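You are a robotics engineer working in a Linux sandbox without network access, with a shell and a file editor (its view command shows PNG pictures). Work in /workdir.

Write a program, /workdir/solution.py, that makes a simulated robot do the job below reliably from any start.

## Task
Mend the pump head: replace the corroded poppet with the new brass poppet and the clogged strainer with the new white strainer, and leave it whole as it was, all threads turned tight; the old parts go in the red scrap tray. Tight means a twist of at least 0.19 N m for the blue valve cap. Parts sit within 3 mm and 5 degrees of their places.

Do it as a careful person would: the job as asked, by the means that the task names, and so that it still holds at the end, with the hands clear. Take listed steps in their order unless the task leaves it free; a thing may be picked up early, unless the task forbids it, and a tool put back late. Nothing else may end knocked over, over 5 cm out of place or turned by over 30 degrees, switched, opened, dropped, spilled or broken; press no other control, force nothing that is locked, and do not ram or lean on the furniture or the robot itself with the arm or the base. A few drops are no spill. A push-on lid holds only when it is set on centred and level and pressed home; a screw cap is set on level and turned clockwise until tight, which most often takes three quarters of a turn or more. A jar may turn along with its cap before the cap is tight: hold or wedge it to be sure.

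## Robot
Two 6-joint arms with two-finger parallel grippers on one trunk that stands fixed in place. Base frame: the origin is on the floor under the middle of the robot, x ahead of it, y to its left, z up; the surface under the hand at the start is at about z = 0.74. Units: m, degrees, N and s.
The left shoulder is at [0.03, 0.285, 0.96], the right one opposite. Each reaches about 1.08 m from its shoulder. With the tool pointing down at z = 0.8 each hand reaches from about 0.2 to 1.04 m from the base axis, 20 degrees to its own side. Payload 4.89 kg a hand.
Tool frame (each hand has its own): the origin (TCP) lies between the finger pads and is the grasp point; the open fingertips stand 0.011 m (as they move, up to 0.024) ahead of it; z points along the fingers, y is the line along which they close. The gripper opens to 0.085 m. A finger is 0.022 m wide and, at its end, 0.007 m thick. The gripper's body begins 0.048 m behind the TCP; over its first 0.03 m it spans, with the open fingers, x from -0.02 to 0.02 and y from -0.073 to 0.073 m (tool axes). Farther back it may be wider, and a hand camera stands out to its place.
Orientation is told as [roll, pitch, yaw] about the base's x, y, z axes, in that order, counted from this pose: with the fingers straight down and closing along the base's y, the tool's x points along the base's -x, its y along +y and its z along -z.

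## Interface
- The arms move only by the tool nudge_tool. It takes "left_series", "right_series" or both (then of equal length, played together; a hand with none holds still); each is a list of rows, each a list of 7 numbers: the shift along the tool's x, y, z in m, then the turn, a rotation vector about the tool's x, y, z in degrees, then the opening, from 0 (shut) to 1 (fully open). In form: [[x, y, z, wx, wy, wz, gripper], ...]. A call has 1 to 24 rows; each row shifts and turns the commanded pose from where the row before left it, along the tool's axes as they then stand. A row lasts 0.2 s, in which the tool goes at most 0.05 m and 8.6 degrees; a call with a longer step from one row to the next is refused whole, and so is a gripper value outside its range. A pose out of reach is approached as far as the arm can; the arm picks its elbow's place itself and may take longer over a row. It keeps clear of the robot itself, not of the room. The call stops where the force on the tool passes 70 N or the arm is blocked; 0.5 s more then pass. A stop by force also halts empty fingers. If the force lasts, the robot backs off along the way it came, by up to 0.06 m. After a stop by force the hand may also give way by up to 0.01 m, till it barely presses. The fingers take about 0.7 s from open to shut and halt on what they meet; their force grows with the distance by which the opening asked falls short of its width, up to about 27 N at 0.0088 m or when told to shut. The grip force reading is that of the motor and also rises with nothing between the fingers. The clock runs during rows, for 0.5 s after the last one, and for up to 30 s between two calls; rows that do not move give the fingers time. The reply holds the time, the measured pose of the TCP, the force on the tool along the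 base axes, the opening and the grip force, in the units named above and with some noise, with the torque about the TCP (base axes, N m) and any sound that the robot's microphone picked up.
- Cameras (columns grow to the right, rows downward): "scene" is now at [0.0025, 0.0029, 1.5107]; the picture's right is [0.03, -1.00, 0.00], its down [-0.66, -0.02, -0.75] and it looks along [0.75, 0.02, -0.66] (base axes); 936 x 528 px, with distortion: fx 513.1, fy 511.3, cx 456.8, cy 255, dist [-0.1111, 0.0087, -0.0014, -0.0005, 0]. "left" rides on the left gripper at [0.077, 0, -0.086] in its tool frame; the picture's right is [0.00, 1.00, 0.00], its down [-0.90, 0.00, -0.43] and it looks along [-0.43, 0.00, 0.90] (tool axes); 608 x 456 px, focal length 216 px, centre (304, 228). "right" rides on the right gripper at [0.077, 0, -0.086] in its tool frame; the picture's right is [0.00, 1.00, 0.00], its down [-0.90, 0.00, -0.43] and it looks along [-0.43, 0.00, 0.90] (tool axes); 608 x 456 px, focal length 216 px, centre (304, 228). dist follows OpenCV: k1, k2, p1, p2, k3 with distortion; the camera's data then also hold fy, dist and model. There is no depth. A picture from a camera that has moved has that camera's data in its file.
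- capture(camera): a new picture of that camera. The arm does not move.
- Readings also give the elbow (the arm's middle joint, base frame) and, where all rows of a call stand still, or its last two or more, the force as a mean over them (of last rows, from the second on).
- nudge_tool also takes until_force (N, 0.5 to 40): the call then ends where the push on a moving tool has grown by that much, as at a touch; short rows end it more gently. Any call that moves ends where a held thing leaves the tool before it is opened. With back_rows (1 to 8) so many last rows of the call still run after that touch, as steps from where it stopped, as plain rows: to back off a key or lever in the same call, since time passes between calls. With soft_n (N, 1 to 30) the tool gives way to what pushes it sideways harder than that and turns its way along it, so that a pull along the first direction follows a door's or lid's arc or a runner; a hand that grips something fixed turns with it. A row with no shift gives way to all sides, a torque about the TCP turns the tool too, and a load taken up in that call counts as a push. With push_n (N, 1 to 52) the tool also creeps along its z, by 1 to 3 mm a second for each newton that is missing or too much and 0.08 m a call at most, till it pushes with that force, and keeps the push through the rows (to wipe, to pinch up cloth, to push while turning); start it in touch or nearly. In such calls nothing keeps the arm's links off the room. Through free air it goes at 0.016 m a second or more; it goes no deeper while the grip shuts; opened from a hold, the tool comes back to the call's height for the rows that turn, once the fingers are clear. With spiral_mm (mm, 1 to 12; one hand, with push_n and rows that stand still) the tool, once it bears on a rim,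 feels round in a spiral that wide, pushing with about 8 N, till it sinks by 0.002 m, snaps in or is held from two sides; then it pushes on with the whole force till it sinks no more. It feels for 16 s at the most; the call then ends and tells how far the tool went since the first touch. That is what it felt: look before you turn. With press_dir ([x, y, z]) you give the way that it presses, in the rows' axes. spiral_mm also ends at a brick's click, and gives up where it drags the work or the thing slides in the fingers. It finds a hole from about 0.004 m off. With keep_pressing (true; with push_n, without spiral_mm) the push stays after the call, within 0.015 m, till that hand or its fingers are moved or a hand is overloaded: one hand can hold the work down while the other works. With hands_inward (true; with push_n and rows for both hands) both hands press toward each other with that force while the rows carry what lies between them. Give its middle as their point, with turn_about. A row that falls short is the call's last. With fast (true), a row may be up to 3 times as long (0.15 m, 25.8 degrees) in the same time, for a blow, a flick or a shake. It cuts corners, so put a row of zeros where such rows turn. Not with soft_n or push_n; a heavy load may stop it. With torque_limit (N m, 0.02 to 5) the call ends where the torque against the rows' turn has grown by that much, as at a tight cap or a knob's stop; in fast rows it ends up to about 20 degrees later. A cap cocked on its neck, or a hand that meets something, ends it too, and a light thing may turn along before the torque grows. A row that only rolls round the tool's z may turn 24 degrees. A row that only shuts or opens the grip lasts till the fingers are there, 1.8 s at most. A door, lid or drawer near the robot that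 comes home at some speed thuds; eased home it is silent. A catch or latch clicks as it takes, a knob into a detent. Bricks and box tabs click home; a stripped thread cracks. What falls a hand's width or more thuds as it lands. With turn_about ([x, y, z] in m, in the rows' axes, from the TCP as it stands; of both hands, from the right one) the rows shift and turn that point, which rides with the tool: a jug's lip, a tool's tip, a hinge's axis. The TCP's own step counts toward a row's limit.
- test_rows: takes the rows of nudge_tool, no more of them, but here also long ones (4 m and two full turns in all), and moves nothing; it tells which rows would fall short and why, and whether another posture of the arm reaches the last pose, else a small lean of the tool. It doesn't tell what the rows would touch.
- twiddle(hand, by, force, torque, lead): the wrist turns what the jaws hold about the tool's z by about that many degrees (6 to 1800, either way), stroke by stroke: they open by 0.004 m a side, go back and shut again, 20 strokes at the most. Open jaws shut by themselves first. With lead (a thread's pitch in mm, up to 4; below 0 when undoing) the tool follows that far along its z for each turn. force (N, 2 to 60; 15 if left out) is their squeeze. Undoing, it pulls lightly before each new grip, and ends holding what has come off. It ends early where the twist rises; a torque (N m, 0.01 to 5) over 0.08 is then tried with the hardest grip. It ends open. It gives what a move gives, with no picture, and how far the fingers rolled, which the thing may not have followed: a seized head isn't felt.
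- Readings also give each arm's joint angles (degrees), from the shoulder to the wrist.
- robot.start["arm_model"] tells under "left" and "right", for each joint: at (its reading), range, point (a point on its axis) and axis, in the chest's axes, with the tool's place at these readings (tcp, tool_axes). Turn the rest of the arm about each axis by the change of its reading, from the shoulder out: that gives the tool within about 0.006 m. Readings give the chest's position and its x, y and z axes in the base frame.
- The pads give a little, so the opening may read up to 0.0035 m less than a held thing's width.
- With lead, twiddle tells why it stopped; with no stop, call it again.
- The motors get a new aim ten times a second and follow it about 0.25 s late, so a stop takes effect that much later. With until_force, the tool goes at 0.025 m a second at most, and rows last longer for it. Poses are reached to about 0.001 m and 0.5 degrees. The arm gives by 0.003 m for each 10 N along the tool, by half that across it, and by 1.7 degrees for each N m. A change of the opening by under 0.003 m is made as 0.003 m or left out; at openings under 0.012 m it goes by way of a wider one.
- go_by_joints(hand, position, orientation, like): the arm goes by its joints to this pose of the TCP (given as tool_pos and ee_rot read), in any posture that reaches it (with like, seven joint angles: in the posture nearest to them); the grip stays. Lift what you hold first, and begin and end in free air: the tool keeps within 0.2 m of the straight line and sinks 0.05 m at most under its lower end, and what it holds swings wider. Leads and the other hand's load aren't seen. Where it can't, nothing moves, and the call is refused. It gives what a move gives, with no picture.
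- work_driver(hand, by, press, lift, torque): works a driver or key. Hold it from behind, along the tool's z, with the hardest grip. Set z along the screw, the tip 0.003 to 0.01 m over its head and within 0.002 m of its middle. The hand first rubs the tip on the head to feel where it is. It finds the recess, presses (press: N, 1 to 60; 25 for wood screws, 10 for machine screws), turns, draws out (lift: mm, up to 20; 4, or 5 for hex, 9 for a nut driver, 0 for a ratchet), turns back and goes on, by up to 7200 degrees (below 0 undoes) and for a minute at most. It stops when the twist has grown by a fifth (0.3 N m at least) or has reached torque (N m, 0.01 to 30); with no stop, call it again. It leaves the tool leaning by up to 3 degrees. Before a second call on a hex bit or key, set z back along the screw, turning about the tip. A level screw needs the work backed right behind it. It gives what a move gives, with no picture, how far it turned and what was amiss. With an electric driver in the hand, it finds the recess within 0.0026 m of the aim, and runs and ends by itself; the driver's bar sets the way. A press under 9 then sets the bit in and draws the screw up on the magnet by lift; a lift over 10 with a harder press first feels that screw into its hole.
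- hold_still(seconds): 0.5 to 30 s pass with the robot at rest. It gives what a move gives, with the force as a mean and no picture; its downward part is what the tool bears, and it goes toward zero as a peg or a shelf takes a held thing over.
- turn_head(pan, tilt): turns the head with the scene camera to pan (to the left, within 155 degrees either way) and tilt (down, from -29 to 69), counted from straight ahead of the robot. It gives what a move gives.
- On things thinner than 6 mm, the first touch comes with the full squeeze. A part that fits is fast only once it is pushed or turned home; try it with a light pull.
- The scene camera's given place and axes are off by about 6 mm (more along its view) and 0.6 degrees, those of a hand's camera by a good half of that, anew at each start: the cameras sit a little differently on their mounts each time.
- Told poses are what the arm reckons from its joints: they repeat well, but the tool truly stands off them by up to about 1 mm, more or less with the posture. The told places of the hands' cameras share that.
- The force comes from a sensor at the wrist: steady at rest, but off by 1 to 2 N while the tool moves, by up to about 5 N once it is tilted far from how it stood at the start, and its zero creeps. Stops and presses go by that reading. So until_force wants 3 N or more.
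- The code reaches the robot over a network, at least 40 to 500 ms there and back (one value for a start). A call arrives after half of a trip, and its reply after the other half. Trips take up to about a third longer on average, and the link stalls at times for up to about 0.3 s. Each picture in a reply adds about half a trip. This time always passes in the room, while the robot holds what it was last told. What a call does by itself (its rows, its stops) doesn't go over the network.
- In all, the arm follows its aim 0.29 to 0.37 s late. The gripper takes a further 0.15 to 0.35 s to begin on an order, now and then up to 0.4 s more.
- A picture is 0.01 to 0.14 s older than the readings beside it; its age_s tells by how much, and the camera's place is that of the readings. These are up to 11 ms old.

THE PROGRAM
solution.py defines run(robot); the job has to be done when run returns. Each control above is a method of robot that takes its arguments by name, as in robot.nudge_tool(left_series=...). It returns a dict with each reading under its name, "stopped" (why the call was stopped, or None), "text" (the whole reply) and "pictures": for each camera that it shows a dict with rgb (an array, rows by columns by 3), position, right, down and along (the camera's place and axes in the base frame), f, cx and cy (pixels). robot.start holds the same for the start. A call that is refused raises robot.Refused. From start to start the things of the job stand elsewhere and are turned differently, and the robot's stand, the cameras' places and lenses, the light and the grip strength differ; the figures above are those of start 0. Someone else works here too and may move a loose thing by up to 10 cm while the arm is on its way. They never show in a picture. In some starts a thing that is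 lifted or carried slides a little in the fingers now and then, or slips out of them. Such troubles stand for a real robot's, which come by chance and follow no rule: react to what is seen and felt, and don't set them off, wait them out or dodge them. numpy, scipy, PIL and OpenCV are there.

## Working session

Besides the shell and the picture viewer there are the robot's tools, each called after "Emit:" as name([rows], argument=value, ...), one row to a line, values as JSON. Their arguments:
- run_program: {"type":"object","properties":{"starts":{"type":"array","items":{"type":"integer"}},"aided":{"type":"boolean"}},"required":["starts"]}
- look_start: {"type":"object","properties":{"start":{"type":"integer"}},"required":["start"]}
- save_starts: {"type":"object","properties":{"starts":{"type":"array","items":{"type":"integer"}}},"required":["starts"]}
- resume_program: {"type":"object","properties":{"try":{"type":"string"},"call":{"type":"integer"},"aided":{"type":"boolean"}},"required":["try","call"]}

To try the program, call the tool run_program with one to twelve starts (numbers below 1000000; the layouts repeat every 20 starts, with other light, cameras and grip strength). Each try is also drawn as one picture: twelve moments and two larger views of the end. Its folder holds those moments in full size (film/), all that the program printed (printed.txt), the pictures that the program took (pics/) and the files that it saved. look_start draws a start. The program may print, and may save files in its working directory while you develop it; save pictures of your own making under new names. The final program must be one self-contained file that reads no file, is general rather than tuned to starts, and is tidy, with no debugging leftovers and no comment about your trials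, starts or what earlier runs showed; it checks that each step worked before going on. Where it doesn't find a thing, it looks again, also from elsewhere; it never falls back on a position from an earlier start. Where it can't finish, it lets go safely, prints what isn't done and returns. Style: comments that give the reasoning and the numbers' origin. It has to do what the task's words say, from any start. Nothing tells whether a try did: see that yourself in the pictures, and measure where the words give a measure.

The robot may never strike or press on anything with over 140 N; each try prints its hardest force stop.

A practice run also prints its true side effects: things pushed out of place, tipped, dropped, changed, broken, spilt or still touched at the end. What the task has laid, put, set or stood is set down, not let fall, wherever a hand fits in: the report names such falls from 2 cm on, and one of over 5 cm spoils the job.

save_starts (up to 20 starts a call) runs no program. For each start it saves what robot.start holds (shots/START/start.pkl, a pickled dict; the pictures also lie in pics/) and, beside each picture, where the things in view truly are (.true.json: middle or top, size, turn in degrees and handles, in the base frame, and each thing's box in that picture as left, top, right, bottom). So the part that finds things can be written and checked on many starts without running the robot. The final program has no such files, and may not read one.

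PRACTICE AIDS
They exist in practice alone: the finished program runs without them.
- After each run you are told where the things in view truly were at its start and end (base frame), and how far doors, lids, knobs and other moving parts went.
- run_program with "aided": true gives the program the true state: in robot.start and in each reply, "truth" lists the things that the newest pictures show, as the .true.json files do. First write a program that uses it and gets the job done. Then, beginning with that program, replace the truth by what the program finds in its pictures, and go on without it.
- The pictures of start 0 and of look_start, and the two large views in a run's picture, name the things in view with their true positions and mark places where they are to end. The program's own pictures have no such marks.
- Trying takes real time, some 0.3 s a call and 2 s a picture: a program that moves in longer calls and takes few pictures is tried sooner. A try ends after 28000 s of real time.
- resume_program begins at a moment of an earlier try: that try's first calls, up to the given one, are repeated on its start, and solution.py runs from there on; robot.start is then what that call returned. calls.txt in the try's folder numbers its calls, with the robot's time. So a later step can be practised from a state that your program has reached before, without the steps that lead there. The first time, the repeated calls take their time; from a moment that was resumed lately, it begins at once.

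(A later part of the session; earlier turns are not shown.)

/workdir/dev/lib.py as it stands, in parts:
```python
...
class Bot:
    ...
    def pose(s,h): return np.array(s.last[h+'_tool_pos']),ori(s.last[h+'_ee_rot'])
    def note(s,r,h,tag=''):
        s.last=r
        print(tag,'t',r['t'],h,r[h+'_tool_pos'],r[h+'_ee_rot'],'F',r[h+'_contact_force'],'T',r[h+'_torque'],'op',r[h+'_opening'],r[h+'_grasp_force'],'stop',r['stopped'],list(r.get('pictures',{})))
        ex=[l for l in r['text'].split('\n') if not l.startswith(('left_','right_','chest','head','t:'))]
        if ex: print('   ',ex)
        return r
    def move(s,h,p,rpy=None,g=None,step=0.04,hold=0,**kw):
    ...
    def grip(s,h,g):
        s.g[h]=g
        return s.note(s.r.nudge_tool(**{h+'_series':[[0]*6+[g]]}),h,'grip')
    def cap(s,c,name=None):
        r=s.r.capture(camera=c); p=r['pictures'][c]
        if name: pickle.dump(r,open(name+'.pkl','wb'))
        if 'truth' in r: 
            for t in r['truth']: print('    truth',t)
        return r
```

```bash
cd /workdir; ls runs/002_start0 runs/002_start0/pics; cat runs/002_start0/calls.txt | cut -c1-200; grep -v truth runs/002_start0/printed.txt | cut -c1-300 | head -20
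```

```text
runs/002_start0:
a.pkl
b.pkl
c.pkl
calls.txt
d.pkl
e.pkl
film
film.png
pics
printed.txt
solution.py

runs/002_start0/pics:
000_left.json
000_left.png
000_right.json
000_right.png
000_scene.json
000_scene.png
003_right.json
003_right.png
006_right.json
006_right.png
008_right.json
008_right.png
011_right.json
011_right.png
012_scene.json
012_scene.png
1 1.8 s nudge_tool
2 4.5 s nudge_tool
3 4.7 s capture
4 6.2 s nudge_tool
5 6.5 s capture
6 8.2 s nudge_tool
7 8.5 s capture
8 73.1 s twiddle
9 73.4 s capture
10 73.7 s capture
[{'name': 'brass poppet', 'centre': [0.742, 0.006, 0.76], 'size': [0.023, 0.023, 0.04], 'yaw': -29.0, 'tilt': 0, 'foot_top_z': [0.74, 0.78]}, {'name': 'white strainer', 'centre': [0.864, 0.215, 0.763], 'size': [0.04, 0.04, 0.047], 'yaw': -144.0, 'tilt': 0, 'foot_top_z': [0.74, 0.787]}, {'name': 'blu
move t 1.8 left [0.4996, 0.3505, 1.1001] [-0.1, 0.2, -0.1] F [0.1, -0.2, 0.4] T [0.05, -0.01, -0.01] op 0.0853 0.0 stop None []
    ["left joints allow a turn about the tool's z of: [160.0, -180.0]"]
move t 4.5 right [0.7901, 0.0003, 1.0507] [-0.1, -0.1, 0.0] F [-0.2, 0.0, 0.1] T [0.0, -0.02, 0.01] op 0.0853 0.0 stop None []
    ["right joints allow a turn about the tool's z of: [150.0, -190.0]"]
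move t 6.2 right [0.84, 0.0002, 0.9499] [0.0, 0.0, 0.0] F [0.4, -0.3, 0.5] T [0.05, 0.06, -0.01] op 0.0853 0.2 stop None []
    ["right joints allow a turn about the tool's z of: [150.0, -190.0]"]
move t 8.2 right [0.8403, -0.0001, 0.8877] [0.0, 0.0, 0.0] F [-0.1, 0.0, 0.1] T [0.0, -0.01, 0.01] op 0.0853 0.1 stop None []
    ["right joints allow a turn about the tool's z of: [150.0, -190.0]"]
twiddle t 73.1 right [0.8405, 0.0003, 0.8934] [0.2, 0.2, 170.9] F [0.2, 0.2, 0.2] T [-0.03, 0.03, 0.0] op 0.0721 0.0 stop None []
    ['fingers rolled: -711.0', 'strokes: 6']
t: 73.1
left_tool_pos: [0.4996, 0.3503, 1.0998]
left_ee_rot: [0.1, 0.2, -0.1]
left_contact_force: [0.0, 0.4, 0.6]
left_mean force: [0.13, 0.46, 0.6]
left_torque: [-0.05, 0.0, -0.02]
left_opening: 0.0853
left_grasp_force: 0.1
left_joint angles: [-8.4, -8.8, 0.0, 104.3, 95.4, 90.1, -8.5]
```

View /workdir/runs/002_start0/film.png

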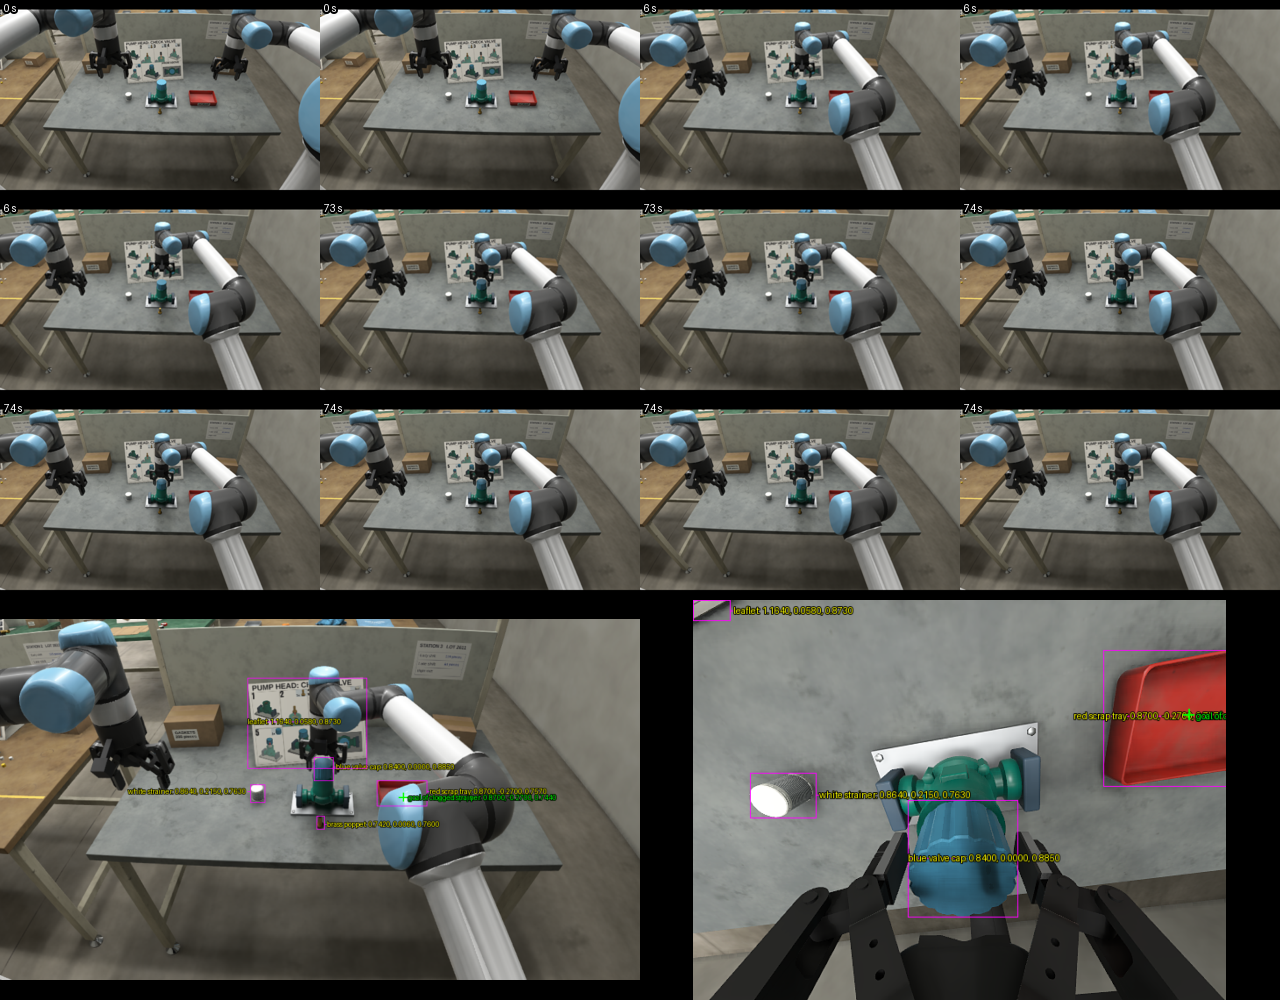

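```bash
cd /workdir; cat > dev/mont.py <<'EOF'
import sys
from PIL import Image, ImageDraw
# usage: mont.py out cols scale [crop=l,t,r,b] files...
out=sys.argv[1]; cols=int(sys.argv[2]); sc=float(sys.argv[3]); fs=sys.argv[4:]
crop=None
if fs[0].startswith('crop='): crop=tuple(map(int,fs[0][5:].split(','))); fs=fs[1:]
ims=[]
for f in fs:
    im=Image.open(f).convert('RGB')
    if crop: im=im.crop(crop)
    im=im.resize((int(im.width*sc),int(im.height*sc)),Image.BICUBIC)
    ImageDraw.Draw(im).text((3,3),'/'.join(f.split('/')[-3:]).replace('pics/',''),fill=(255,255,0))
    ims.append(im)
w=max(i.width for i in ims); h=max(i.height for i in ims)
W=Image.new('RGB',(w*cols,h*((len(ims)+cols-1)//cols)))
for k,i in enumerate(ims): W.paste(i,((k%cols)*w,(k//cols)*h))
W.save(out)
EOF
python3 dev/mont.py /tmp/a.png 2 1 runs/002_start0/pics/0{03,06,08,11}_right.png
cat > dev/e2.py <<'EOF'
def run(robot):
    b=Bot(robot)
    r=b.note(robot.twiddle(hand='right',by=-1080,force=30,lead=-2),'right','twiddle')
    b.cap('right','d')
    p,R=b.pose('right')
    b.g['right']=0
    b.move('right',p+[0,0,0.07],step=0.01,hold=3); b.cap('right','d'); b.cap('scene')
    b.move('right',p+[0,0,0.07],[0,0,90]);b.move('right',p+[0,0,0.07],[0,0,0])
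    b.move('right',[0.66,-0.2,0.96]); b.cap('right')
    b.move('right',[0.66,-0.2,0.79]); b.move('right',[0.66,-0.2,0.76],step=0.005,until_force=4)
    b.grip('right',1); b.move('right',[0.66,-0.2,0.98]); b.cap('right')
    b.move('right',[0.84,0,0.98]); b.cap('right','f')
    b.move('right',[0.84,0,0.92]); b.cap('right','g')
    b.move('right',[0.89,0,0.92]); b.cap('right','h'); b.cap('scene')
EOF
cat dev/lib.py dev/e2.py > solution.py
```

```text
(no output)
```

View /tmp/a.png

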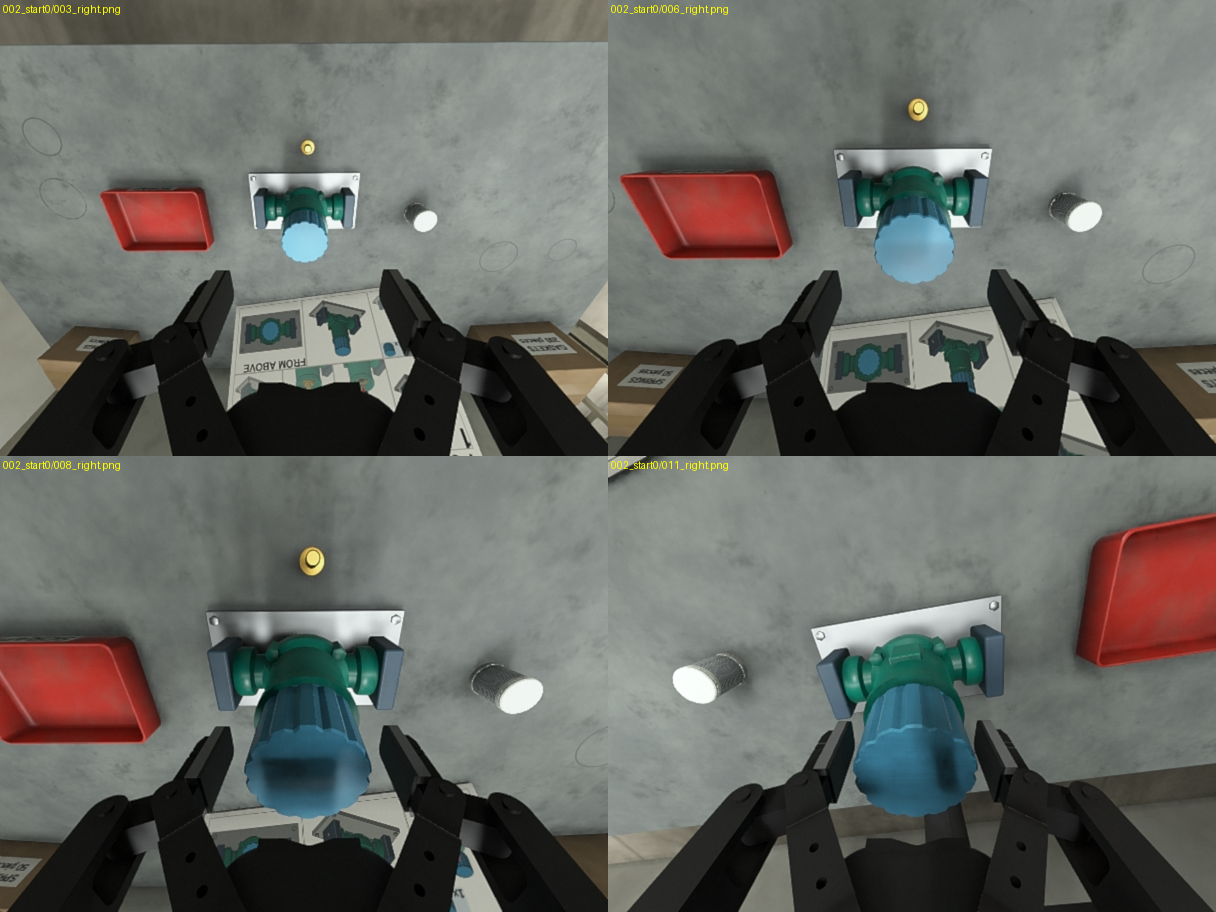

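Emit:
resume_program(try="002_start0", call=8, aided=true)

```text
start 0: the program ran to its end; ended at 171 s after 21 calls; force stops 0; side effects: none; picture: runs/003_start0/film.png
truly, at the start (base frame, m): brass poppet middle [0.742, 0.006, 0.76], turned -29.0 degrees; white strainer middle [0.864, 0.215, 0.763], turned -144.0 degrees; blue valve cap middle [0.84, 0.0, 0.881], turned -90.0 degrees; red scrap tray top [0.87, -0.27, 0.744], turned -90.0 degrees; red scrap tray middle [0.87, -0.27, 0.757], turned -90.0 degrees
truly, at the end (base frame, m): brass poppet middle [0.742, 0.006, 0.76], turned -29.0 degrees; white strainer middle [0.864, 0.215, 0.763], turned -144.0 degrees; blue valve cap middle [0.661, -0.2, 0.764], turned 58.0 degrees; clogged strainer middle [0.84, 0.0, 0.875], turned -90.0 degrees; red scrap tray top [0.87, -0.27, 0.744], turned -90.0 degrees; leaflet middle [1.164, 0.058, 0.873], turned -81.0 degrees; red scrap tray middle [0.87, -0.27, 0.757], turned -90.0 degrees
', 'centre': [1.164, 0.058, 0.873], 'size': [0.42, 0.193, 0.265], 'yaw': -81.0, 'tilt': 0, 'foot_top_z': [0.74, 1.005]}
move t 170.1 right [0.8585, 0.0004, 0.9205] [0.0, -0.2, 0.3] F [0.5, -0.3, -0.1] T [0.04, 0.07, 0.0] op 0.0853 0.0 stop None []
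    ['right hand out of reach, approached as far as the arm can: row 1 (row 1: joint 3 at its end (1 is at the shoulder); short by 0.007 m and 0.0 degrees)', "right joints allow a turn about the tool's z of: [150.0, -190.0]"]
    truth {'name': 'brass poppet', 'centre': [0.742, 0.006, 0.76], 'size': [0.023, 0.023, 0.04], 'yaw': -29.0, 'tilt': 0, 'foot_top_z': [0.74, 0.78]}
    truth {'name': 'white strainer', 'centre': [0.864, 0.215, 0.763], 'size': [0.04, 0.04, 0.047], 'yaw': -144.0, 'tilt': 0, 'foot_top_z': [0.74, 0.787]}
    truth {'name': 'blue valve cap', 'centre': [0.661, -0.2, 0.764], 'size': [0.058, 0.058, 0.049], 'yaw': 58.0, 'tilt': 0, 'foot_top_z': [0.74, 0.789]}
    truth {'name': 'clogged strainer', 'centre': [0.84, 0.0, 0.875], 'size': [0.04, 0.04, 0.047], 'yaw': -90.0, 'tilt': 0, 'foot_top_z': [0.852, 0.899]}
    truth {'name': 'red scrap tray', 'top': [0.87, -0.27, 0.744], 'size': [0.156, 0.106], 'yaw': -90.0}
    truth {'name': 'leaflet', 'centre': [1.164, 0.058, 0.873], 'size': [0.42, 0.193, 0.265], 'yaw': -81.0, 'tilt': 0, 'foot_top_z': [0.74, 1.005]}
    truth {'name': 'red scrap tray', 'centre': [0.87, -0.27, 0.757], 'size': [0.17, 0.12, 0.035], 'yaw': -90.0, 'tilt': 0, 'foot_top_z': [0.74, 0.775]}
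    truth {'name': 'brass poppet', 'centre': [0.742, 0.006, 0.76], 'size': [0.023, 0.023, 0.04], 'yaw': -29.0, 'tilt': 0, 'foot_top_z': [0.74, 0.78]}
    truth {'name': 'white strainer', 'centre': [0.864, 0.215, 0.763], 'size': [0.04, 0.04, 0.047], 'yaw': -144.0, 'tilt': 0, 'foot_top_z': [0.74, 0.787]}
    truth {'name': 'blue valve cap', 'centre': [0.661, -0.2, 0.764], 'size': [0.058, 0.058, 0.049], 'yaw': 58.0, 'tilt': 0, 'foot_top_z': [0.74, 0.789]}
    truth {'name': 'clogged strainer', 'centre': [0.84, 0.0, 0.875], 'size': [0.04, 0.04, 0.047], 'yaw': -90.0, 'tilt': 0, 'foot_top_z': [0.852, 0.899]}
    truth {'name': 'red scrap tray', 'top': [0.87, -0.27, 0.744], 'size': [0.156, 0.106], 'yaw': -90.0}
    truth {'name': 'leaflet', 'centre': [1.164, 0.058, 0.873], 'size': [0.42, 0.193, 0.265], 'yaw': -81.0, 'tilt': 0, 'foot_top_z': [0.74, 1.005]}
    truth {'name': 'red scrap tray', 'centre': [0.87, -0.27, 0.757], 'size': [0.17, 0.12, 0.035], 'yaw': -90.0, 'tilt': 0, 'foot_top_z': [0.74, 0.775]}
```

```bash
cd /workdir; grep -v -e truth -e "joints allow" runs/003_start0/printed.txt | cut -c1-300 ; ls runs/003_start0/pics; python3 dev/mont.py /tmp/a.png 3 1 $(ls runs/003_start0/pics/*_right.png | tail -6)
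```

```text
twiddle t 145.9 right [0.8396, 0.0001, 0.8974] [-0.4, 0.4, 67.8] F [-0.2, 0.0, 0.1] T [0.0, -0.03, 0.0] op 0.0724 0.1 stop None []
    ['fingers rolled: -617.0', 'strokes: 6']
move t 149.3 right [0.8391, -0.0008, 0.9671] [-0.5, 0.3, 67.8] F [-0.2, -0.1, -0.8] T [0.0, -0.03, -0.01] op 0.0572 26.4 stop None []
move t 151.5 right [0.84, 0.0001, 0.9677] [0.1, 0.1, 89.9] F [-0.4, -0.2, -0.7] T [0.02, -0.04, -0.01] op 0.0572 26.5 stop None []
move t 154.7 right [0.8403, 0.0004, 0.9678] [0.1, 0.1, 0.2] F [0.1, 0.1, -0.8] T [-0.01, 0.02, -0.01] op 0.0572 27.0 stop None []
move t 157.0 right [0.6584, -0.1999, 0.9596] [0.1, 0.0, 0.3] F [0.5, 0.4, -0.6] T [-0.04, 0.09, 0.0] op 0.0572 26.4 stop None []
move t 159.4 right [0.661, -0.1997, 0.7902] [0.1, 0.1, 0.3] F [0.1, 0.1, -0.4] T [0.0, 0.02, 0.01] op 0.0572 26.6 stop None []
move t 160.8 right [0.6606, -0.1996, 0.7854] [0.0, 0.1, 0.3] F [0.0, 0.4, 1.4] T [-0.02, 0.02, 0.0] op 0.0572 26.1 stop stopped in row 3 (right hand): the force on the tool changed by as much as was asked; the commanded pose now lies on the row's line, as far along as the tool got []
grip t 162.4 right [0.6606, -0.1996, 0.7854] [0.0, 0.1, 0.3] F [0.2, 0.0, 0.5] T [-0.01, 0.03, 0.01] op 0.0853 0.0 stop None []
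move t 164.3 right [0.6592, -0.2007, 0.9805] [0.0, 0.1, 0.3] F [0.0, 0.0, 0.3] T [0.02, 0.01, -0.01] op 0.0853 0.0 stop None []
move t 167.2 right [0.8401, -0.0015, 0.9791] [0.3, -0.2, 0.3] F [0.1, -0.7, 0.2] T [0.1, 0.02, 0.01] op 0.0853 0.0 stop None []
move t 168.7 right [0.8405, 0.001, 0.9211] [-0.2, 0.2, 0.2] F [-0.1, -0.3, 0.2] T [0.05, 0.0, 0.0] op 0.0853 0.0 stop None []
move t 170.1 right [0.8585, 0.0004, 0.9205] [0.0, -0.2, 0.3] F [0.5, -0.3, -0.1] T [0.04, 0.07, 0.0] op 0.0853 0.0 stop None []
014_right.json
014_right.png
016_right.json
016_right.png
017_scene.json
017_scene.png
021_right.json
021_right.png
027_right.json
027_right.png
029_right.json
029_right.png
032_right.json
032_right.png
034_right.json
034_right.png
035_scene.json
035_scene.png
```

View /tmp/a.png

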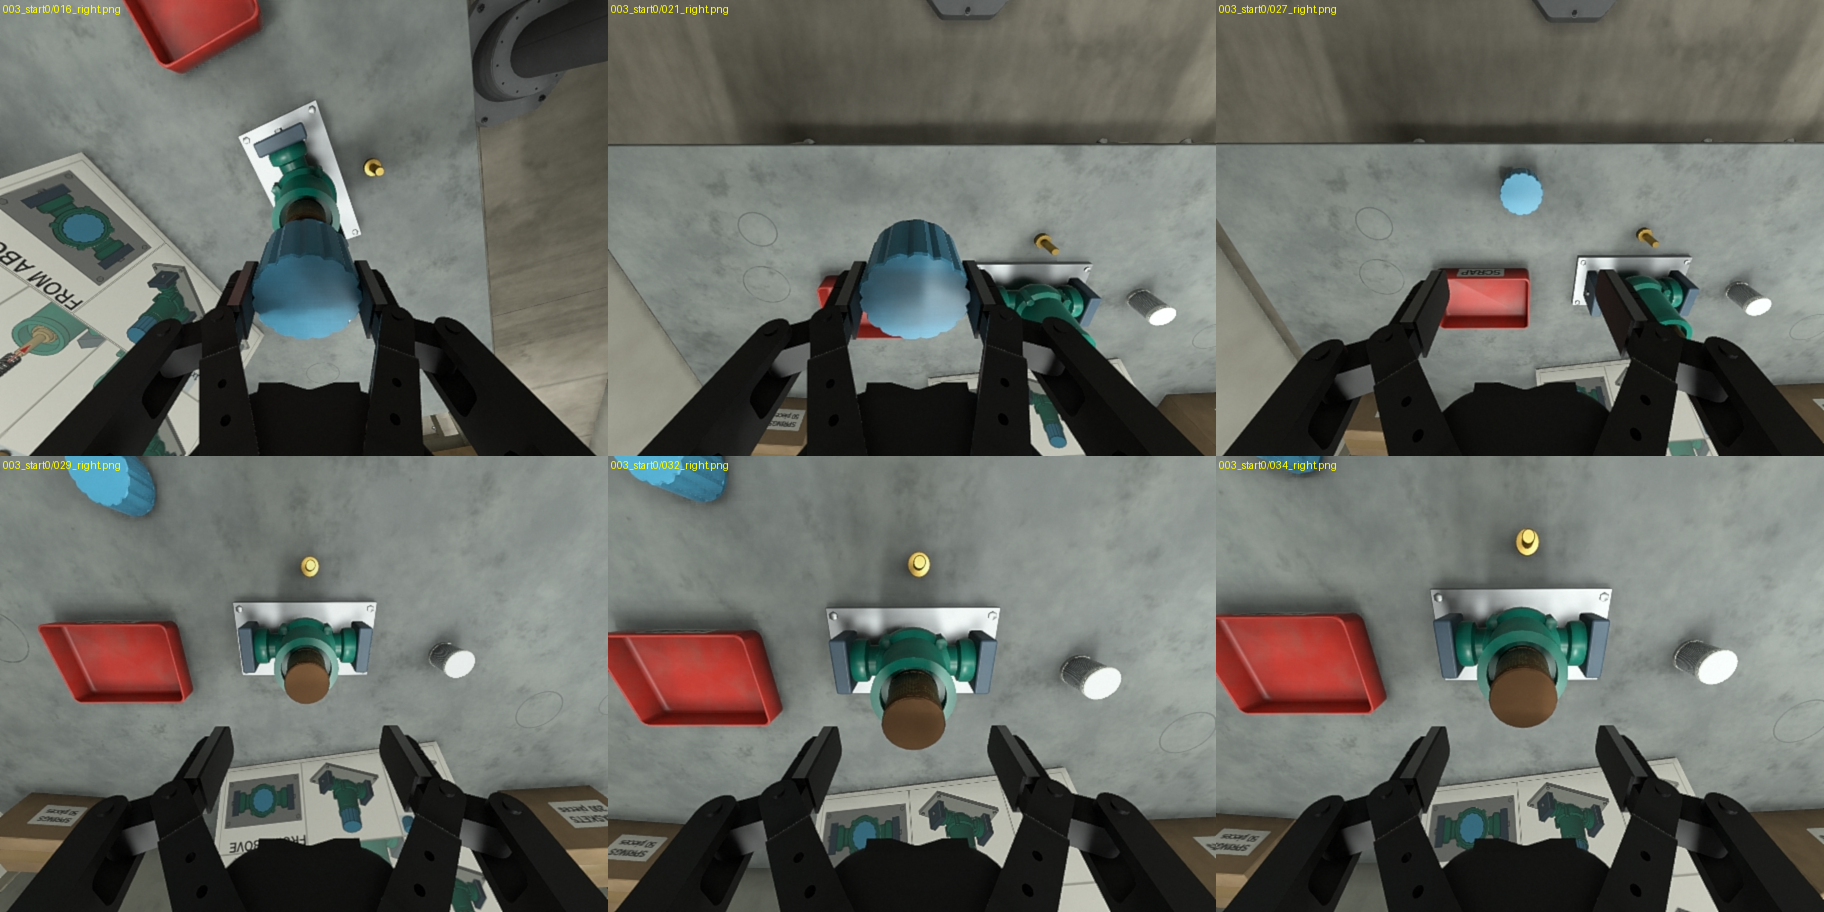

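```bash
cd /workdir; sed -i "s/for t in r\['truth'\]: print('    truth',t)/for t in r['truth']:\n                if 'centre' in t and t['name'] not in ('leaflet','red scrap tray'): print('    truth',*t.values())/" dev/lib.py
cat > dev/e3.py <<'EOF'
def run(robot):
    b=Bot(robot)
    b.move('right',[0.84,0,0.92],[0,0,0],g=0.7,step=0.01)
    b.move('right',[0.84,0,0.892],step=0.01); b.cap('right')
    b.grip('right',0.4); b.cap('right')
    b.move('right',[0.84,0,0.95],step=0.01,hold=3); b.cap('right'); b.cap('scene')
    b.move('right',[0.80,-0.1,0.95]); b.cap('right')
    b.move('right',[0.87,-0.30,0.9]);b.move('right',[0.87,-0.30,0.80]); b.move('right',[0.87,-0.30,0.76],step=0.005,until_force=4)
    b.grip('right',0.7); b.move('right',[0.87,-0.3,0.95]); b.cap('right')
    b.move('right',[0.84,0,0.95],g=1); b.cap('right','f')
    b.move('right',[0.84,0,0.91]); b.cap('right','g')
    b.move('right',[0.80,0,0.91]); b.cap('right','h'); b.cap('scene')
    b.move('right',[0.75,0,0.91],[0,-30,0]); b.cap('right','i')
    b.move('right',[0.79,0,0.89],[0,-45,0]); b.cap('right','j')
    b.move('right',[0.79,0,0.93],[0,0,0])
EOF
cat dev/lib.py dev/e3.py > solution.py; tail -3 runs/003_start0/calls.txt
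```

```text
27 170.1 s nudge_tool
28 170.3 s capture
29 170.7 s capture
```

Emit:
resume_program(try="003_start0", call=29, aided=true)

```text
start 0: the program ran to its end; ended at 206 s after 28 calls; force stops 0; side effects: none; picture: runs/004_start0/film.png
truly, at the start (base frame, m): brass poppet middle [0.742, 0.006, 0.76], turned -29.0 degrees; white strainer middle [0.864, 0.215, 0.763], turned -144.0 degrees; blue valve cap middle [0.84, 0.0, 0.881], turned -90.0 degrees; red scrap tray top [0.87, -0.27, 0.744], turned -90.0 degrees; red scrap tray middle [0.87, -0.27, 0.757], turned -90.0 degrees
truly, at the end (base frame, m): brass poppet middle [0.742, 0.006, 0.76], turned -29.0 degrees; valve spring middle [0.84, 0.0, 0.878], turned -90.0 degrees; white strainer middle [0.864, 0.215, 0.763], turned -144.0 degrees; blue valve cap middle [0.661, -0.2, 0.764], turned 58.0 degrees; corroded poppet middle [0.84, 0.0, 0.872], turned -90.0 degrees; clogged strainer middle [0.869, -0.301, 0.767], turned -90.0 degrees; red scrap tray top [0.87, -0.27, 0.744], turned -90.0 degrees; red scrap tray middle [0.87, -0.27, 0.757], turned -90.0 degrees; leaflet middle [1.164, 0.058, 0.873], turned -81.0 degrees
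 0 [0.74, 0.787]
    truth blue valve cap [0.661, -0.2, 0.764] [0.058, 0.058, 0.049] 58.0 0 [0.74, 0.789]
    truth corroded poppet [0.84, 0.0, 0.872] [0.023, 0.023, 0.04] -90.0 0 [0.852, 0.892]
    truth clogged strainer [0.869, -0.301, 0.767] [0.04, 0.04, 0.047] -90.0 0 [0.744, 0.791]
    truth brass poppet [0.742, 0.006, 0.76] [0.023, 0.023, 0.04] -29.0 0 [0.74, 0.78]
    truth valve spring [0.84, 0.0, 0.878] [0.019, 0.02, 0.032] -90.0 0 [0.862, 0.894]
    truth white strainer [0.864, 0.215, 0.763] [0.04, 0.04, 0.047] -144.0 0 [0.74, 0.787]
    truth blue valve cap [0.661, -0.2, 0.764] [0.058, 0.058, 0.049] 58.0 0 [0.74, 0.789]
    truth corroded poppet [0.84, 0.0, 0.872] [0.023, 0.023, 0.04] -90.0 0 [0.852, 0.892]
    truth clogged strainer [0.869, -0.301, 0.767] [0.04, 0.04, 0.047] -90.0 0 [0.744, 0.791]
move t 201.4 right [0.75, 0.0003, 0.91] [-0.1, -29.9, 0.4] F [0.9, 1.2, -0.3] T [-0.18, 0.06, -0.05] op 0.0853 0.0 stop None []
    ["right joints allow a turn about the tool's z of: [150.0, -190.0]"]
    truth brass poppet [0.742, 0.006, 0.76] [0.023, 0.023, 0.04] -29.0 0 [0.74, 0.78]
    truth valve spring [0.84, 0.0, 0.878] [0.019, 0.02, 0.032] -90.0 0 [0.862, 0.894]
    truth white strainer [0.864, 0.215, 0.763] [0.04, 0.04, 0.047] -144.0 0 [0.74, 0.787]
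    truth blue valve cap [0.661, -0.2, 0.764] [0.058, 0.058, 0.049] 58.0 0 [0.74, 0.789]
    truth corroded poppet [0.84, 0.0, 0.872] [0.023, 0.023, 0.04] -90.0 0 [0.852, 0.892]
    truth clogged strainer [0.869, -0.301, 0.767] [0.04, 0.04, 0.047] -90.0 0 [0.744, 0.791]
move t 203.2 right [0.7902, -0.0005, 0.8905] [0.4, -45.0, -0.4] F [0.4, 1.2, -0.5] T [-0.19, -0.02, -0.08] op 0.0853 0.1 stop None []
    ["right joints allow a turn about the tool's z of: [150.0, -190.0]"]
    truth brass poppet [0.742, 0.006, 0.76] [0.023, 0.023, 0.04] -29.0 0 [0.74, 0.78]
    truth valve spring [0.84, 0.0, 0.878] [0.019, 0.02, 0.032] -90.0 0 [0.862, 0.894]
    truth white strainer [0.864, 0.215, 0.763] [0.04, 0.04, 0.047] -144.0 0 [0.74, 0.787]
    truth blue valve cap [0.661, -0.2, 0.764] [0.058, 0.058, 0.049] 58.0 0 [0.74, 0.789]
    truth corroded poppet [0.84, 0.0, 0.872] [0.023, 0.023, 0.04] -90.0 0 [0.852, 0.892]
    truth clogged strainer [0.869, -0.301, 0.767] [0.04, 0.04, 0.047] -90.0 0 [0.744, 0.791]
move t 205.6 right [0.7898, 0.0005, 0.9298] [-0.3, -0.2, -0.2] F [-0.1, -0.2, -0.5] T [0.02, -0.01, 0.0] op 0.0853 0.3 stop None []
    ["right joints allow a turn about the tool's z of: [150.0, -190.0]"]
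```

```bash
cd /workdir; grep -v -e truth -e "joints allow" runs/004_start0/printed.txt | cut -c1-200 ; python3 dev/mont.py /tmp/a.png 4 1.5 crop=150,100,460,400 $(ls runs/004_start0/pics/*_right.png | tail -10); ls runs/004_start0/pics/*scene.png
```

```text
move t 172.7 right [0.8395, -0.0005, 0.9203] [0.0, 0.0, -0.3] F [0.2, 0.3, -0.3] T [-0.04, 0.03, 0.01] op 0.0592 0.0 stop None []
move t 174.1 right [0.8402, 0.0004, 0.892] [0.0, 0.1, -0.3] F [-0.1, 0.5, 0.0] T [-0.09, -0.01, 0.01] op 0.0592 0.1 stop None []
grip t 176.8 right [0.8403, 0.0002, 0.8923] [0.0, 0.0, -0.3] F [-0.1, 0.4, 0.1] T [-0.06, 0.0, 0.01] op 0.04 15.4 stop None []
move t 179.9 right [0.8397, 0.0006, 0.9495] [0.0, 0.1, -0.3] F [0.0, -0.1, -0.6] T [0.03, 0.01, -0.02] op 0.04 15.7 stop None []
move t 182.9 right [0.8008, -0.0998, 0.9496] [0.0, 0.0, -0.3] F [0.1, 0.8, -0.5] T [-0.12, 0.01, 0.01] op 0.04 16.0 stop None []
move t 186.2 right [0.8714, -0.2995, 0.9002] [0.0, 0.0, -0.3] F [0.5, 0.2, 0.0] T [-0.02, 0.08, 0.0] op 0.04 15.7 stop None []
move t 187.7 right [0.8697, -0.3003, 0.7993] [0.0, 0.0, -0.3] F [-0.3, 0.2, 0.1] T [-0.04, -0.03, 0.02] op 0.04 15.5 stop None []
move t 189.5 right [0.8698, -0.3005, 0.7839] [0.0, 0.0, -0.3] F [0.1, 0.4, 0.7] T [-0.03, 0.03, 0.01] op 0.04 15.5 stop stopped in row 5 (right hand): the force on the tool changed by as much as was a
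grip t 191.3 right [0.8698, -0.3005, 0.7839] [0.0, 0.0, -0.3] F [0.1, 0.5, -0.1] T [-0.07, 0.04, 0.02] op 0.0604 0.0 stop None []
move t 193.2 right [0.8689, -0.3005, 0.9499] [0.0, 0.0, -0.3] F [0.2, -0.1, -0.7] T [0.0, 0.05, -0.01] op 0.0604 0.1 stop None []
move t 195.9 right [0.8391, 0.0, 0.9505] [-0.1, 0.0, -0.3] F [0.1, -0.2, 0.0] T [0.04, 0.02, 0.01] op 0.0853 0.1 stop None []
move t 197.5 right [0.8401, -0.0007, 0.9102] [0.0, 0.1, -0.3] F [-0.7, 0.0, -0.1] T [0.01, -0.1, 0.01] op 0.0853 0.0 stop None []
move t 199.1 right [0.7998, -0.0003, 0.9095] [0.0, 0.0, -0.3] F [0.1, 0.2, 0.0] T [0.0, 0.02, -0.01] op 0.0853 0.1 stop None []
move t 201.4 right [0.75, 0.0003, 0.91] [-0.1, -29.9, 0.4] F [0.9, 1.2, -0.3] T [-0.18, 0.06, -0.05] op 0.0853 0.0 stop None []
move t 203.2 right [0.7902, -0.0005, 0.8905] [0.4, -45.0, -0.4] F [0.4, 1.2, -0.5] T [-0.19, -0.02, -0.08] op 0.0853 0.1 stop None []
move t 205.6 right [0.7898, 0.0005, 0.9298] [-0.3, -0.2, -0.2] F [-0.1, -0.2, -0.5] T [0.02, -0.01, 0.0] op 0.0853 0.3 stop None []
runs/004_start0/pics/037_scene.png
runs/004_start0/pics/046_scene.png
runs/004_start0/pics/062_scene.png
```

View /tmp/a.png

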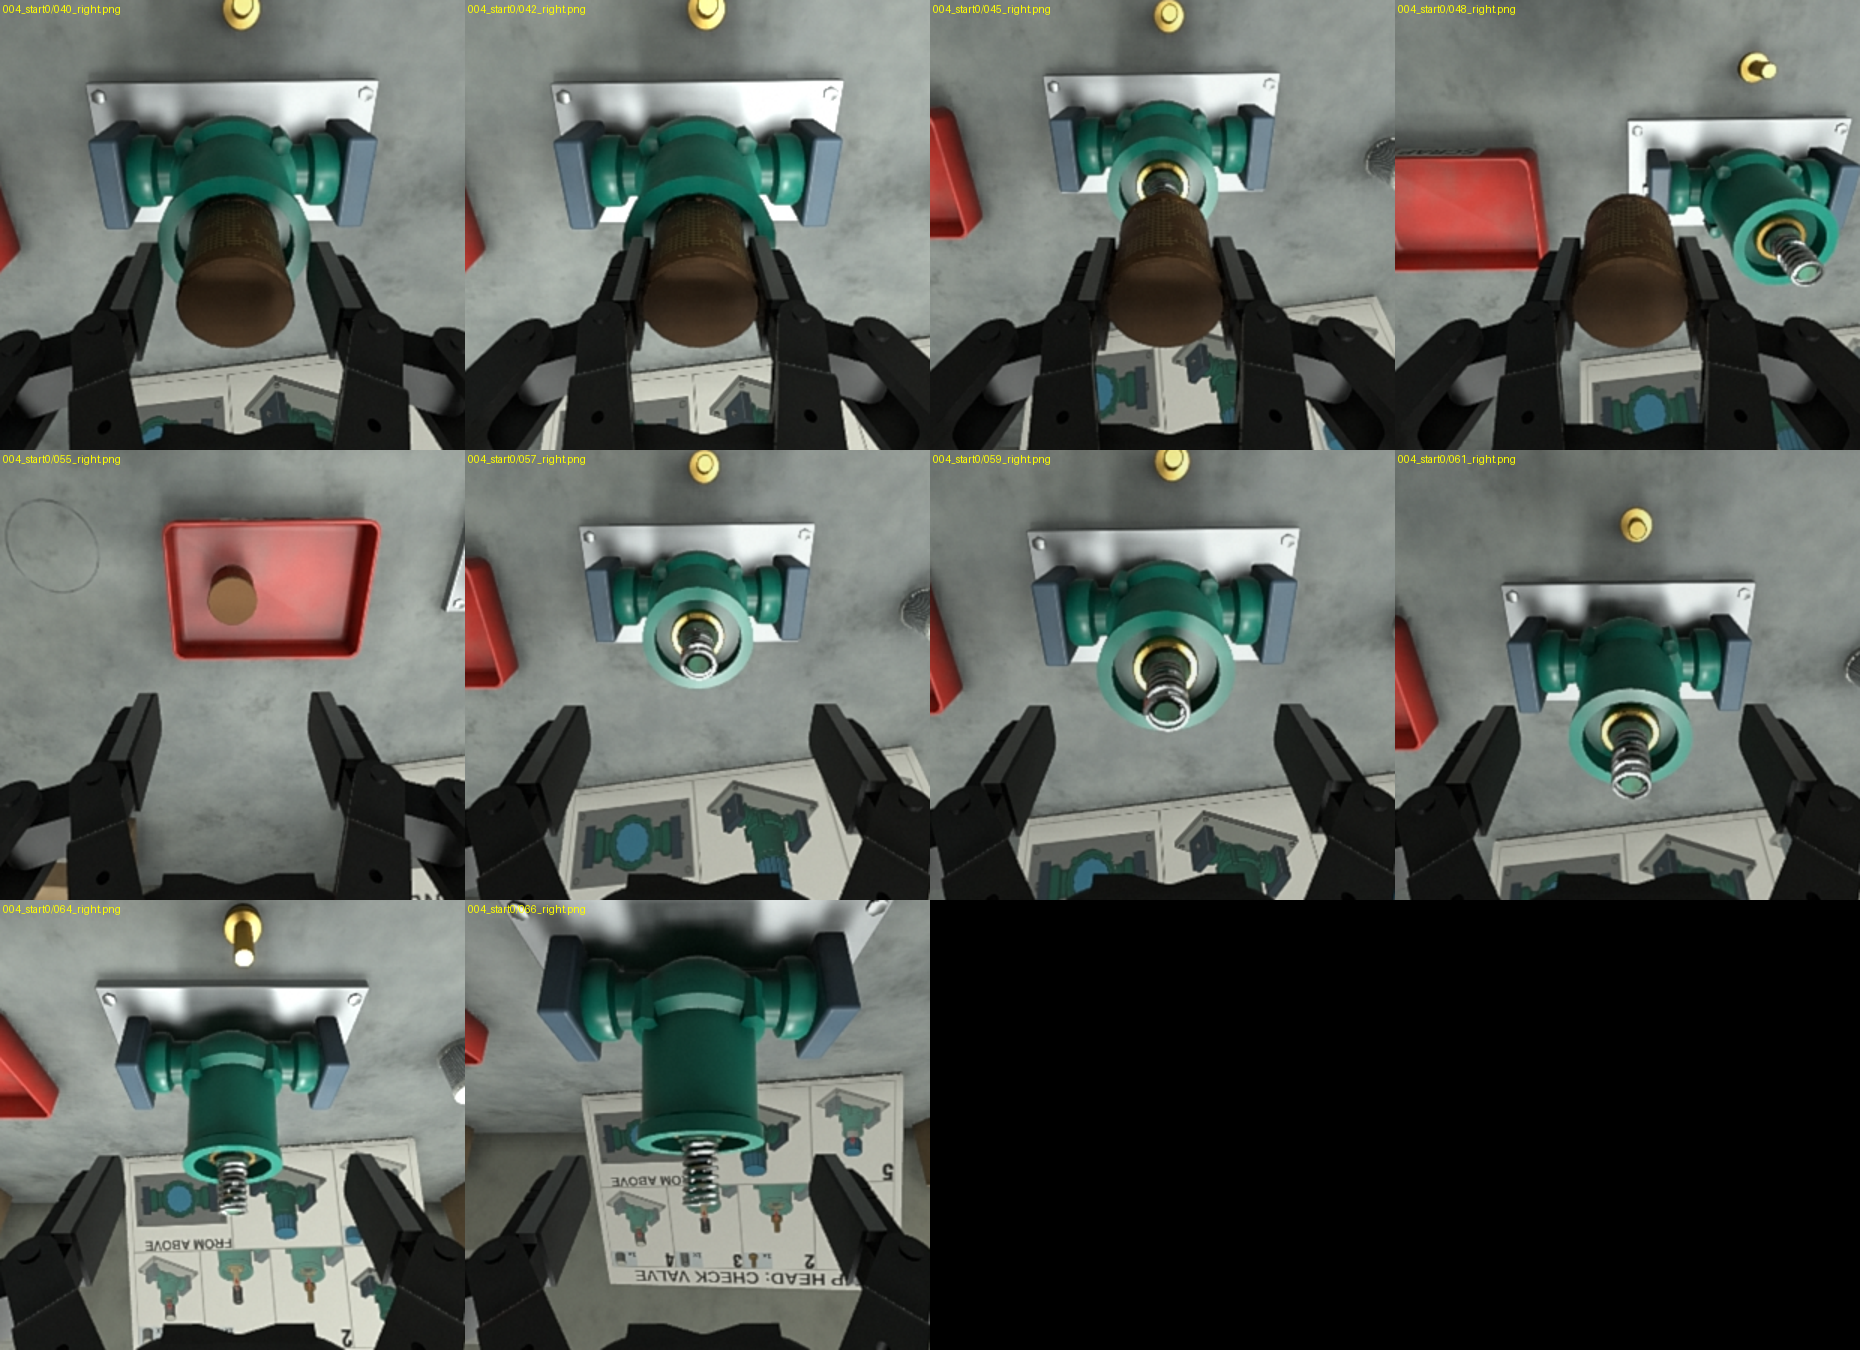

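```bash
cd /workdir; cat > dev/e4.py <<'EOF'
def run(robot):
    b=Bot(robot)
    b.move('right',[0.84,0,0.93],[0,0,0],g=0.5,step=0.01)
    b.move('right',[0.84,0,0.895],step=0.01); b.cap('right')
    b.grip('right',0.15); b.cap('right')
    b.move('right',[0.84,0,0.95],step=0.01,hold=3); b.cap('right'); b.cap('scene')
    b.move('right',[0.72,-0.12,0.95]); b.cap('right')
    b.move('right',[0.72,-0.12,0.785]); b.move('right',[0.72,-0.12,0.765],step=0.003,until_force=3)
    b.grip('right',0.5); b.cap('right'); b.move('right',[0.72,-0.12,0.82],step=0.02); b.cap('right'); b.move('right',[0.72,-0.12,0.95]); b.cap('right')
    b.move('right',[0.84,0,0.95],g=0.4); b.cap('right','f')
    b.move('right',[0.84,0,0.895],step=0.01); b.cap('right','g')
    b.grip('right',0.0); b.cap('right')
    b.move('right',[0.84,0,0.95],step=0.01,hold=3); b.cap('right')
    b.move('right',[0.87,-0.235,0.95]);b.cap('right');b.move('right',[0.87,-0.235,0.80]); b.move('right',[0.87,-0.235,0.76],step=0.005,until_force=4)
    b.grip('right',0.4); b.move('right',[0.87,-0.235,0.95]); b.cap('right')
    b.move('right',[0.84,0,0.95],g=1); b.cap('right','f')
    b.move('right',[0.84,0,0.89]); b.cap('right','g')
    b.move('right',[0.80,0,0.89]); b.cap('right','h'); b.cap('scene')
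    b.move('right',[0.80,0,0.93])
EOF
cat dev/lib.py dev/e4.py > solution.py; tail -1 runs/004_start0/calls.txt
```

```text
57 205.6 s nudge_tool
```

Emit:
resume_program(try="004_start0", call=57, aided=true)

```text
start 0: the program ran to its end; ended at 255 s after 41 calls; force stops 0; side effects: none; picture: runs/005_start0/film.png
truly, at the start (base frame, m): brass poppet middle [0.742, 0.006, 0.76], turned -29.0 degrees; white strainer middle [0.864, 0.215, 0.763], turned -144.0 degrees; blue valve cap middle [0.84, 0.0, 0.881], turned -90.0 degrees; red scrap tray top [0.87, -0.27, 0.744], turned -90.0 degrees; red scrap tray middle [0.87, -0.27, 0.757], turned -90.0 degrees
truly, at the end (base frame, m): brass poppet middle [0.742, 0.006, 0.76], turned -29.0 degrees; valve spring middle [0.721, -0.121, 0.756], turned -90.0 degrees; white strainer middle [0.864, 0.215, 0.763], turned -144.0 degrees; blue valve cap middle [0.661, -0.2, 0.764], turned 58.0 degrees; corroded poppet middle [0.869, -0.235, 0.764], turned -90.0 degrees; clogged strainer middle [0.869, -0.301, 0.767], turned -90.0 degrees; red scrap tray top [0.87, -0.27, 0.744], turned -90.0 degrees; red scrap tray middle [0.87, -0.27, 0.757], turned -90.0 degrees; leaflet middle [1.164, 0.058, 0.873], turned -81.0 degrees
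  truth blue valve cap [0.661, -0.2, 0.764] [0.058, 0.058, 0.049] 58.0 0 [0.74, 0.789]
    truth corroded poppet [0.869, -0.235, 0.764] [0.023, 0.023, 0.04] -90.0 0 [0.744, 0.784]
    truth clogged strainer [0.869, -0.301, 0.767] [0.04, 0.04, 0.047] -90.0 0 [0.744, 0.791]
move t 251.9 right [0.8399, 0.0007, 0.89] [0.1, 0.2, 0.2] F [-0.3, 0.0, -0.4] T [0.0, -0.03, 0.02] op 0.0853 0.1 stop None []
    ["right joints allow a turn about the tool's z of: [150.0, -190.0]"]
    truth brass poppet [0.742, 0.006, 0.76] [0.023, 0.023, 0.04] -29.0 0 [0.74, 0.78]
    truth valve spring [0.721, -0.121, 0.756] [0.019, 0.02, 0.032] -90.0 0 [0.74, 0.772]
    truth white strainer [0.864, 0.215, 0.763] [0.04, 0.04, 0.047] -144.0 0 [0.74, 0.787]
    truth blue valve cap [0.661, -0.2, 0.764] [0.058, 0.058, 0.049] 58.0 0 [0.74, 0.789]
    truth corroded poppet [0.869, -0.235, 0.764] [0.023, 0.023, 0.04] -90.0 0 [0.744, 0.784]
    truth clogged strainer [0.869, -0.301, 0.767] [0.04, 0.04, 0.047] -90.0 0 [0.744, 0.791]
move t 253.3 right [0.7994, -0.0004, 0.8894] [0.2, 0.2, 0.2] F [-0.3, -0.1, -0.2] T [0.02, -0.03, 0.01] op 0.0853 0.0 stop None []
    ["right joints allow a turn about the tool's z of: [150.0, -190.0]"]
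    truth brass poppet [0.742, 0.006, 0.76] [0.023, 0.023, 0.04] -29.0 0 [0.74, 0.78]
    truth valve spring [0.721, -0.121, 0.756] [0.019, 0.02, 0.032] -90.0 0 [0.74, 0.772]
    truth white strainer [0.864, 0.215, 0.763] [0.04, 0.04, 0.047] -144.0 0 [0.74, 0.787]
    truth blue valve cap [0.661, -0.2, 0.764] [0.058, 0.058, 0.049] 58.0 0 [0.74, 0.789]
    truth corroded poppet [0.869, -0.235, 0.764] [0.023, 0.023, 0.04] -90.0 0 [0.744, 0.784]
    truth clogged strainer [0.869, -0.301, 0.767] [0.04, 0.04, 0.047] -90.0 0 [0.744, 0.791]
    truth brass poppet [0.742, 0.006, 0.76] [0.023, 0.023, 0.04] -29.0 0 [0.74, 0.78]
    truth valve spring [0.721, -0.121, 0.756] [0.019, 0.02, 0.032] -90.0 0 [0.74, 0.772]
    truth white strainer [0.864, 0.215, 0.763] [0.04, 0.04, 0.047] -144.0 0 [0.74, 0.787]
    truth blue valve cap [0.661, -0.2, 0.764] [0.058, 0.058, 0.049] 58.0 0 [0.74, 0.789]
    truth corroded poppet [0.869, -0.235, 0.764] [0.023, 0.023, 0.04] -90.0 0 [0.744, 0.784]
    truth clogged strainer [0.869, -0.301, 0.767] [0.04, 0.04, 0.047] -90.0 0 [0.744, 0.791]
move t 255.2 right [0.8004, 0.0009, 0.9307] [0.1, 0.2, 0.2] F [-0.2, 0.1, -0.3] T [-0.02, -0.02, -0.01] op 0.0853 0.1 stop None []
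    ["right joints allow a turn about the tool's z of: [150.0, -190.0]"]
```

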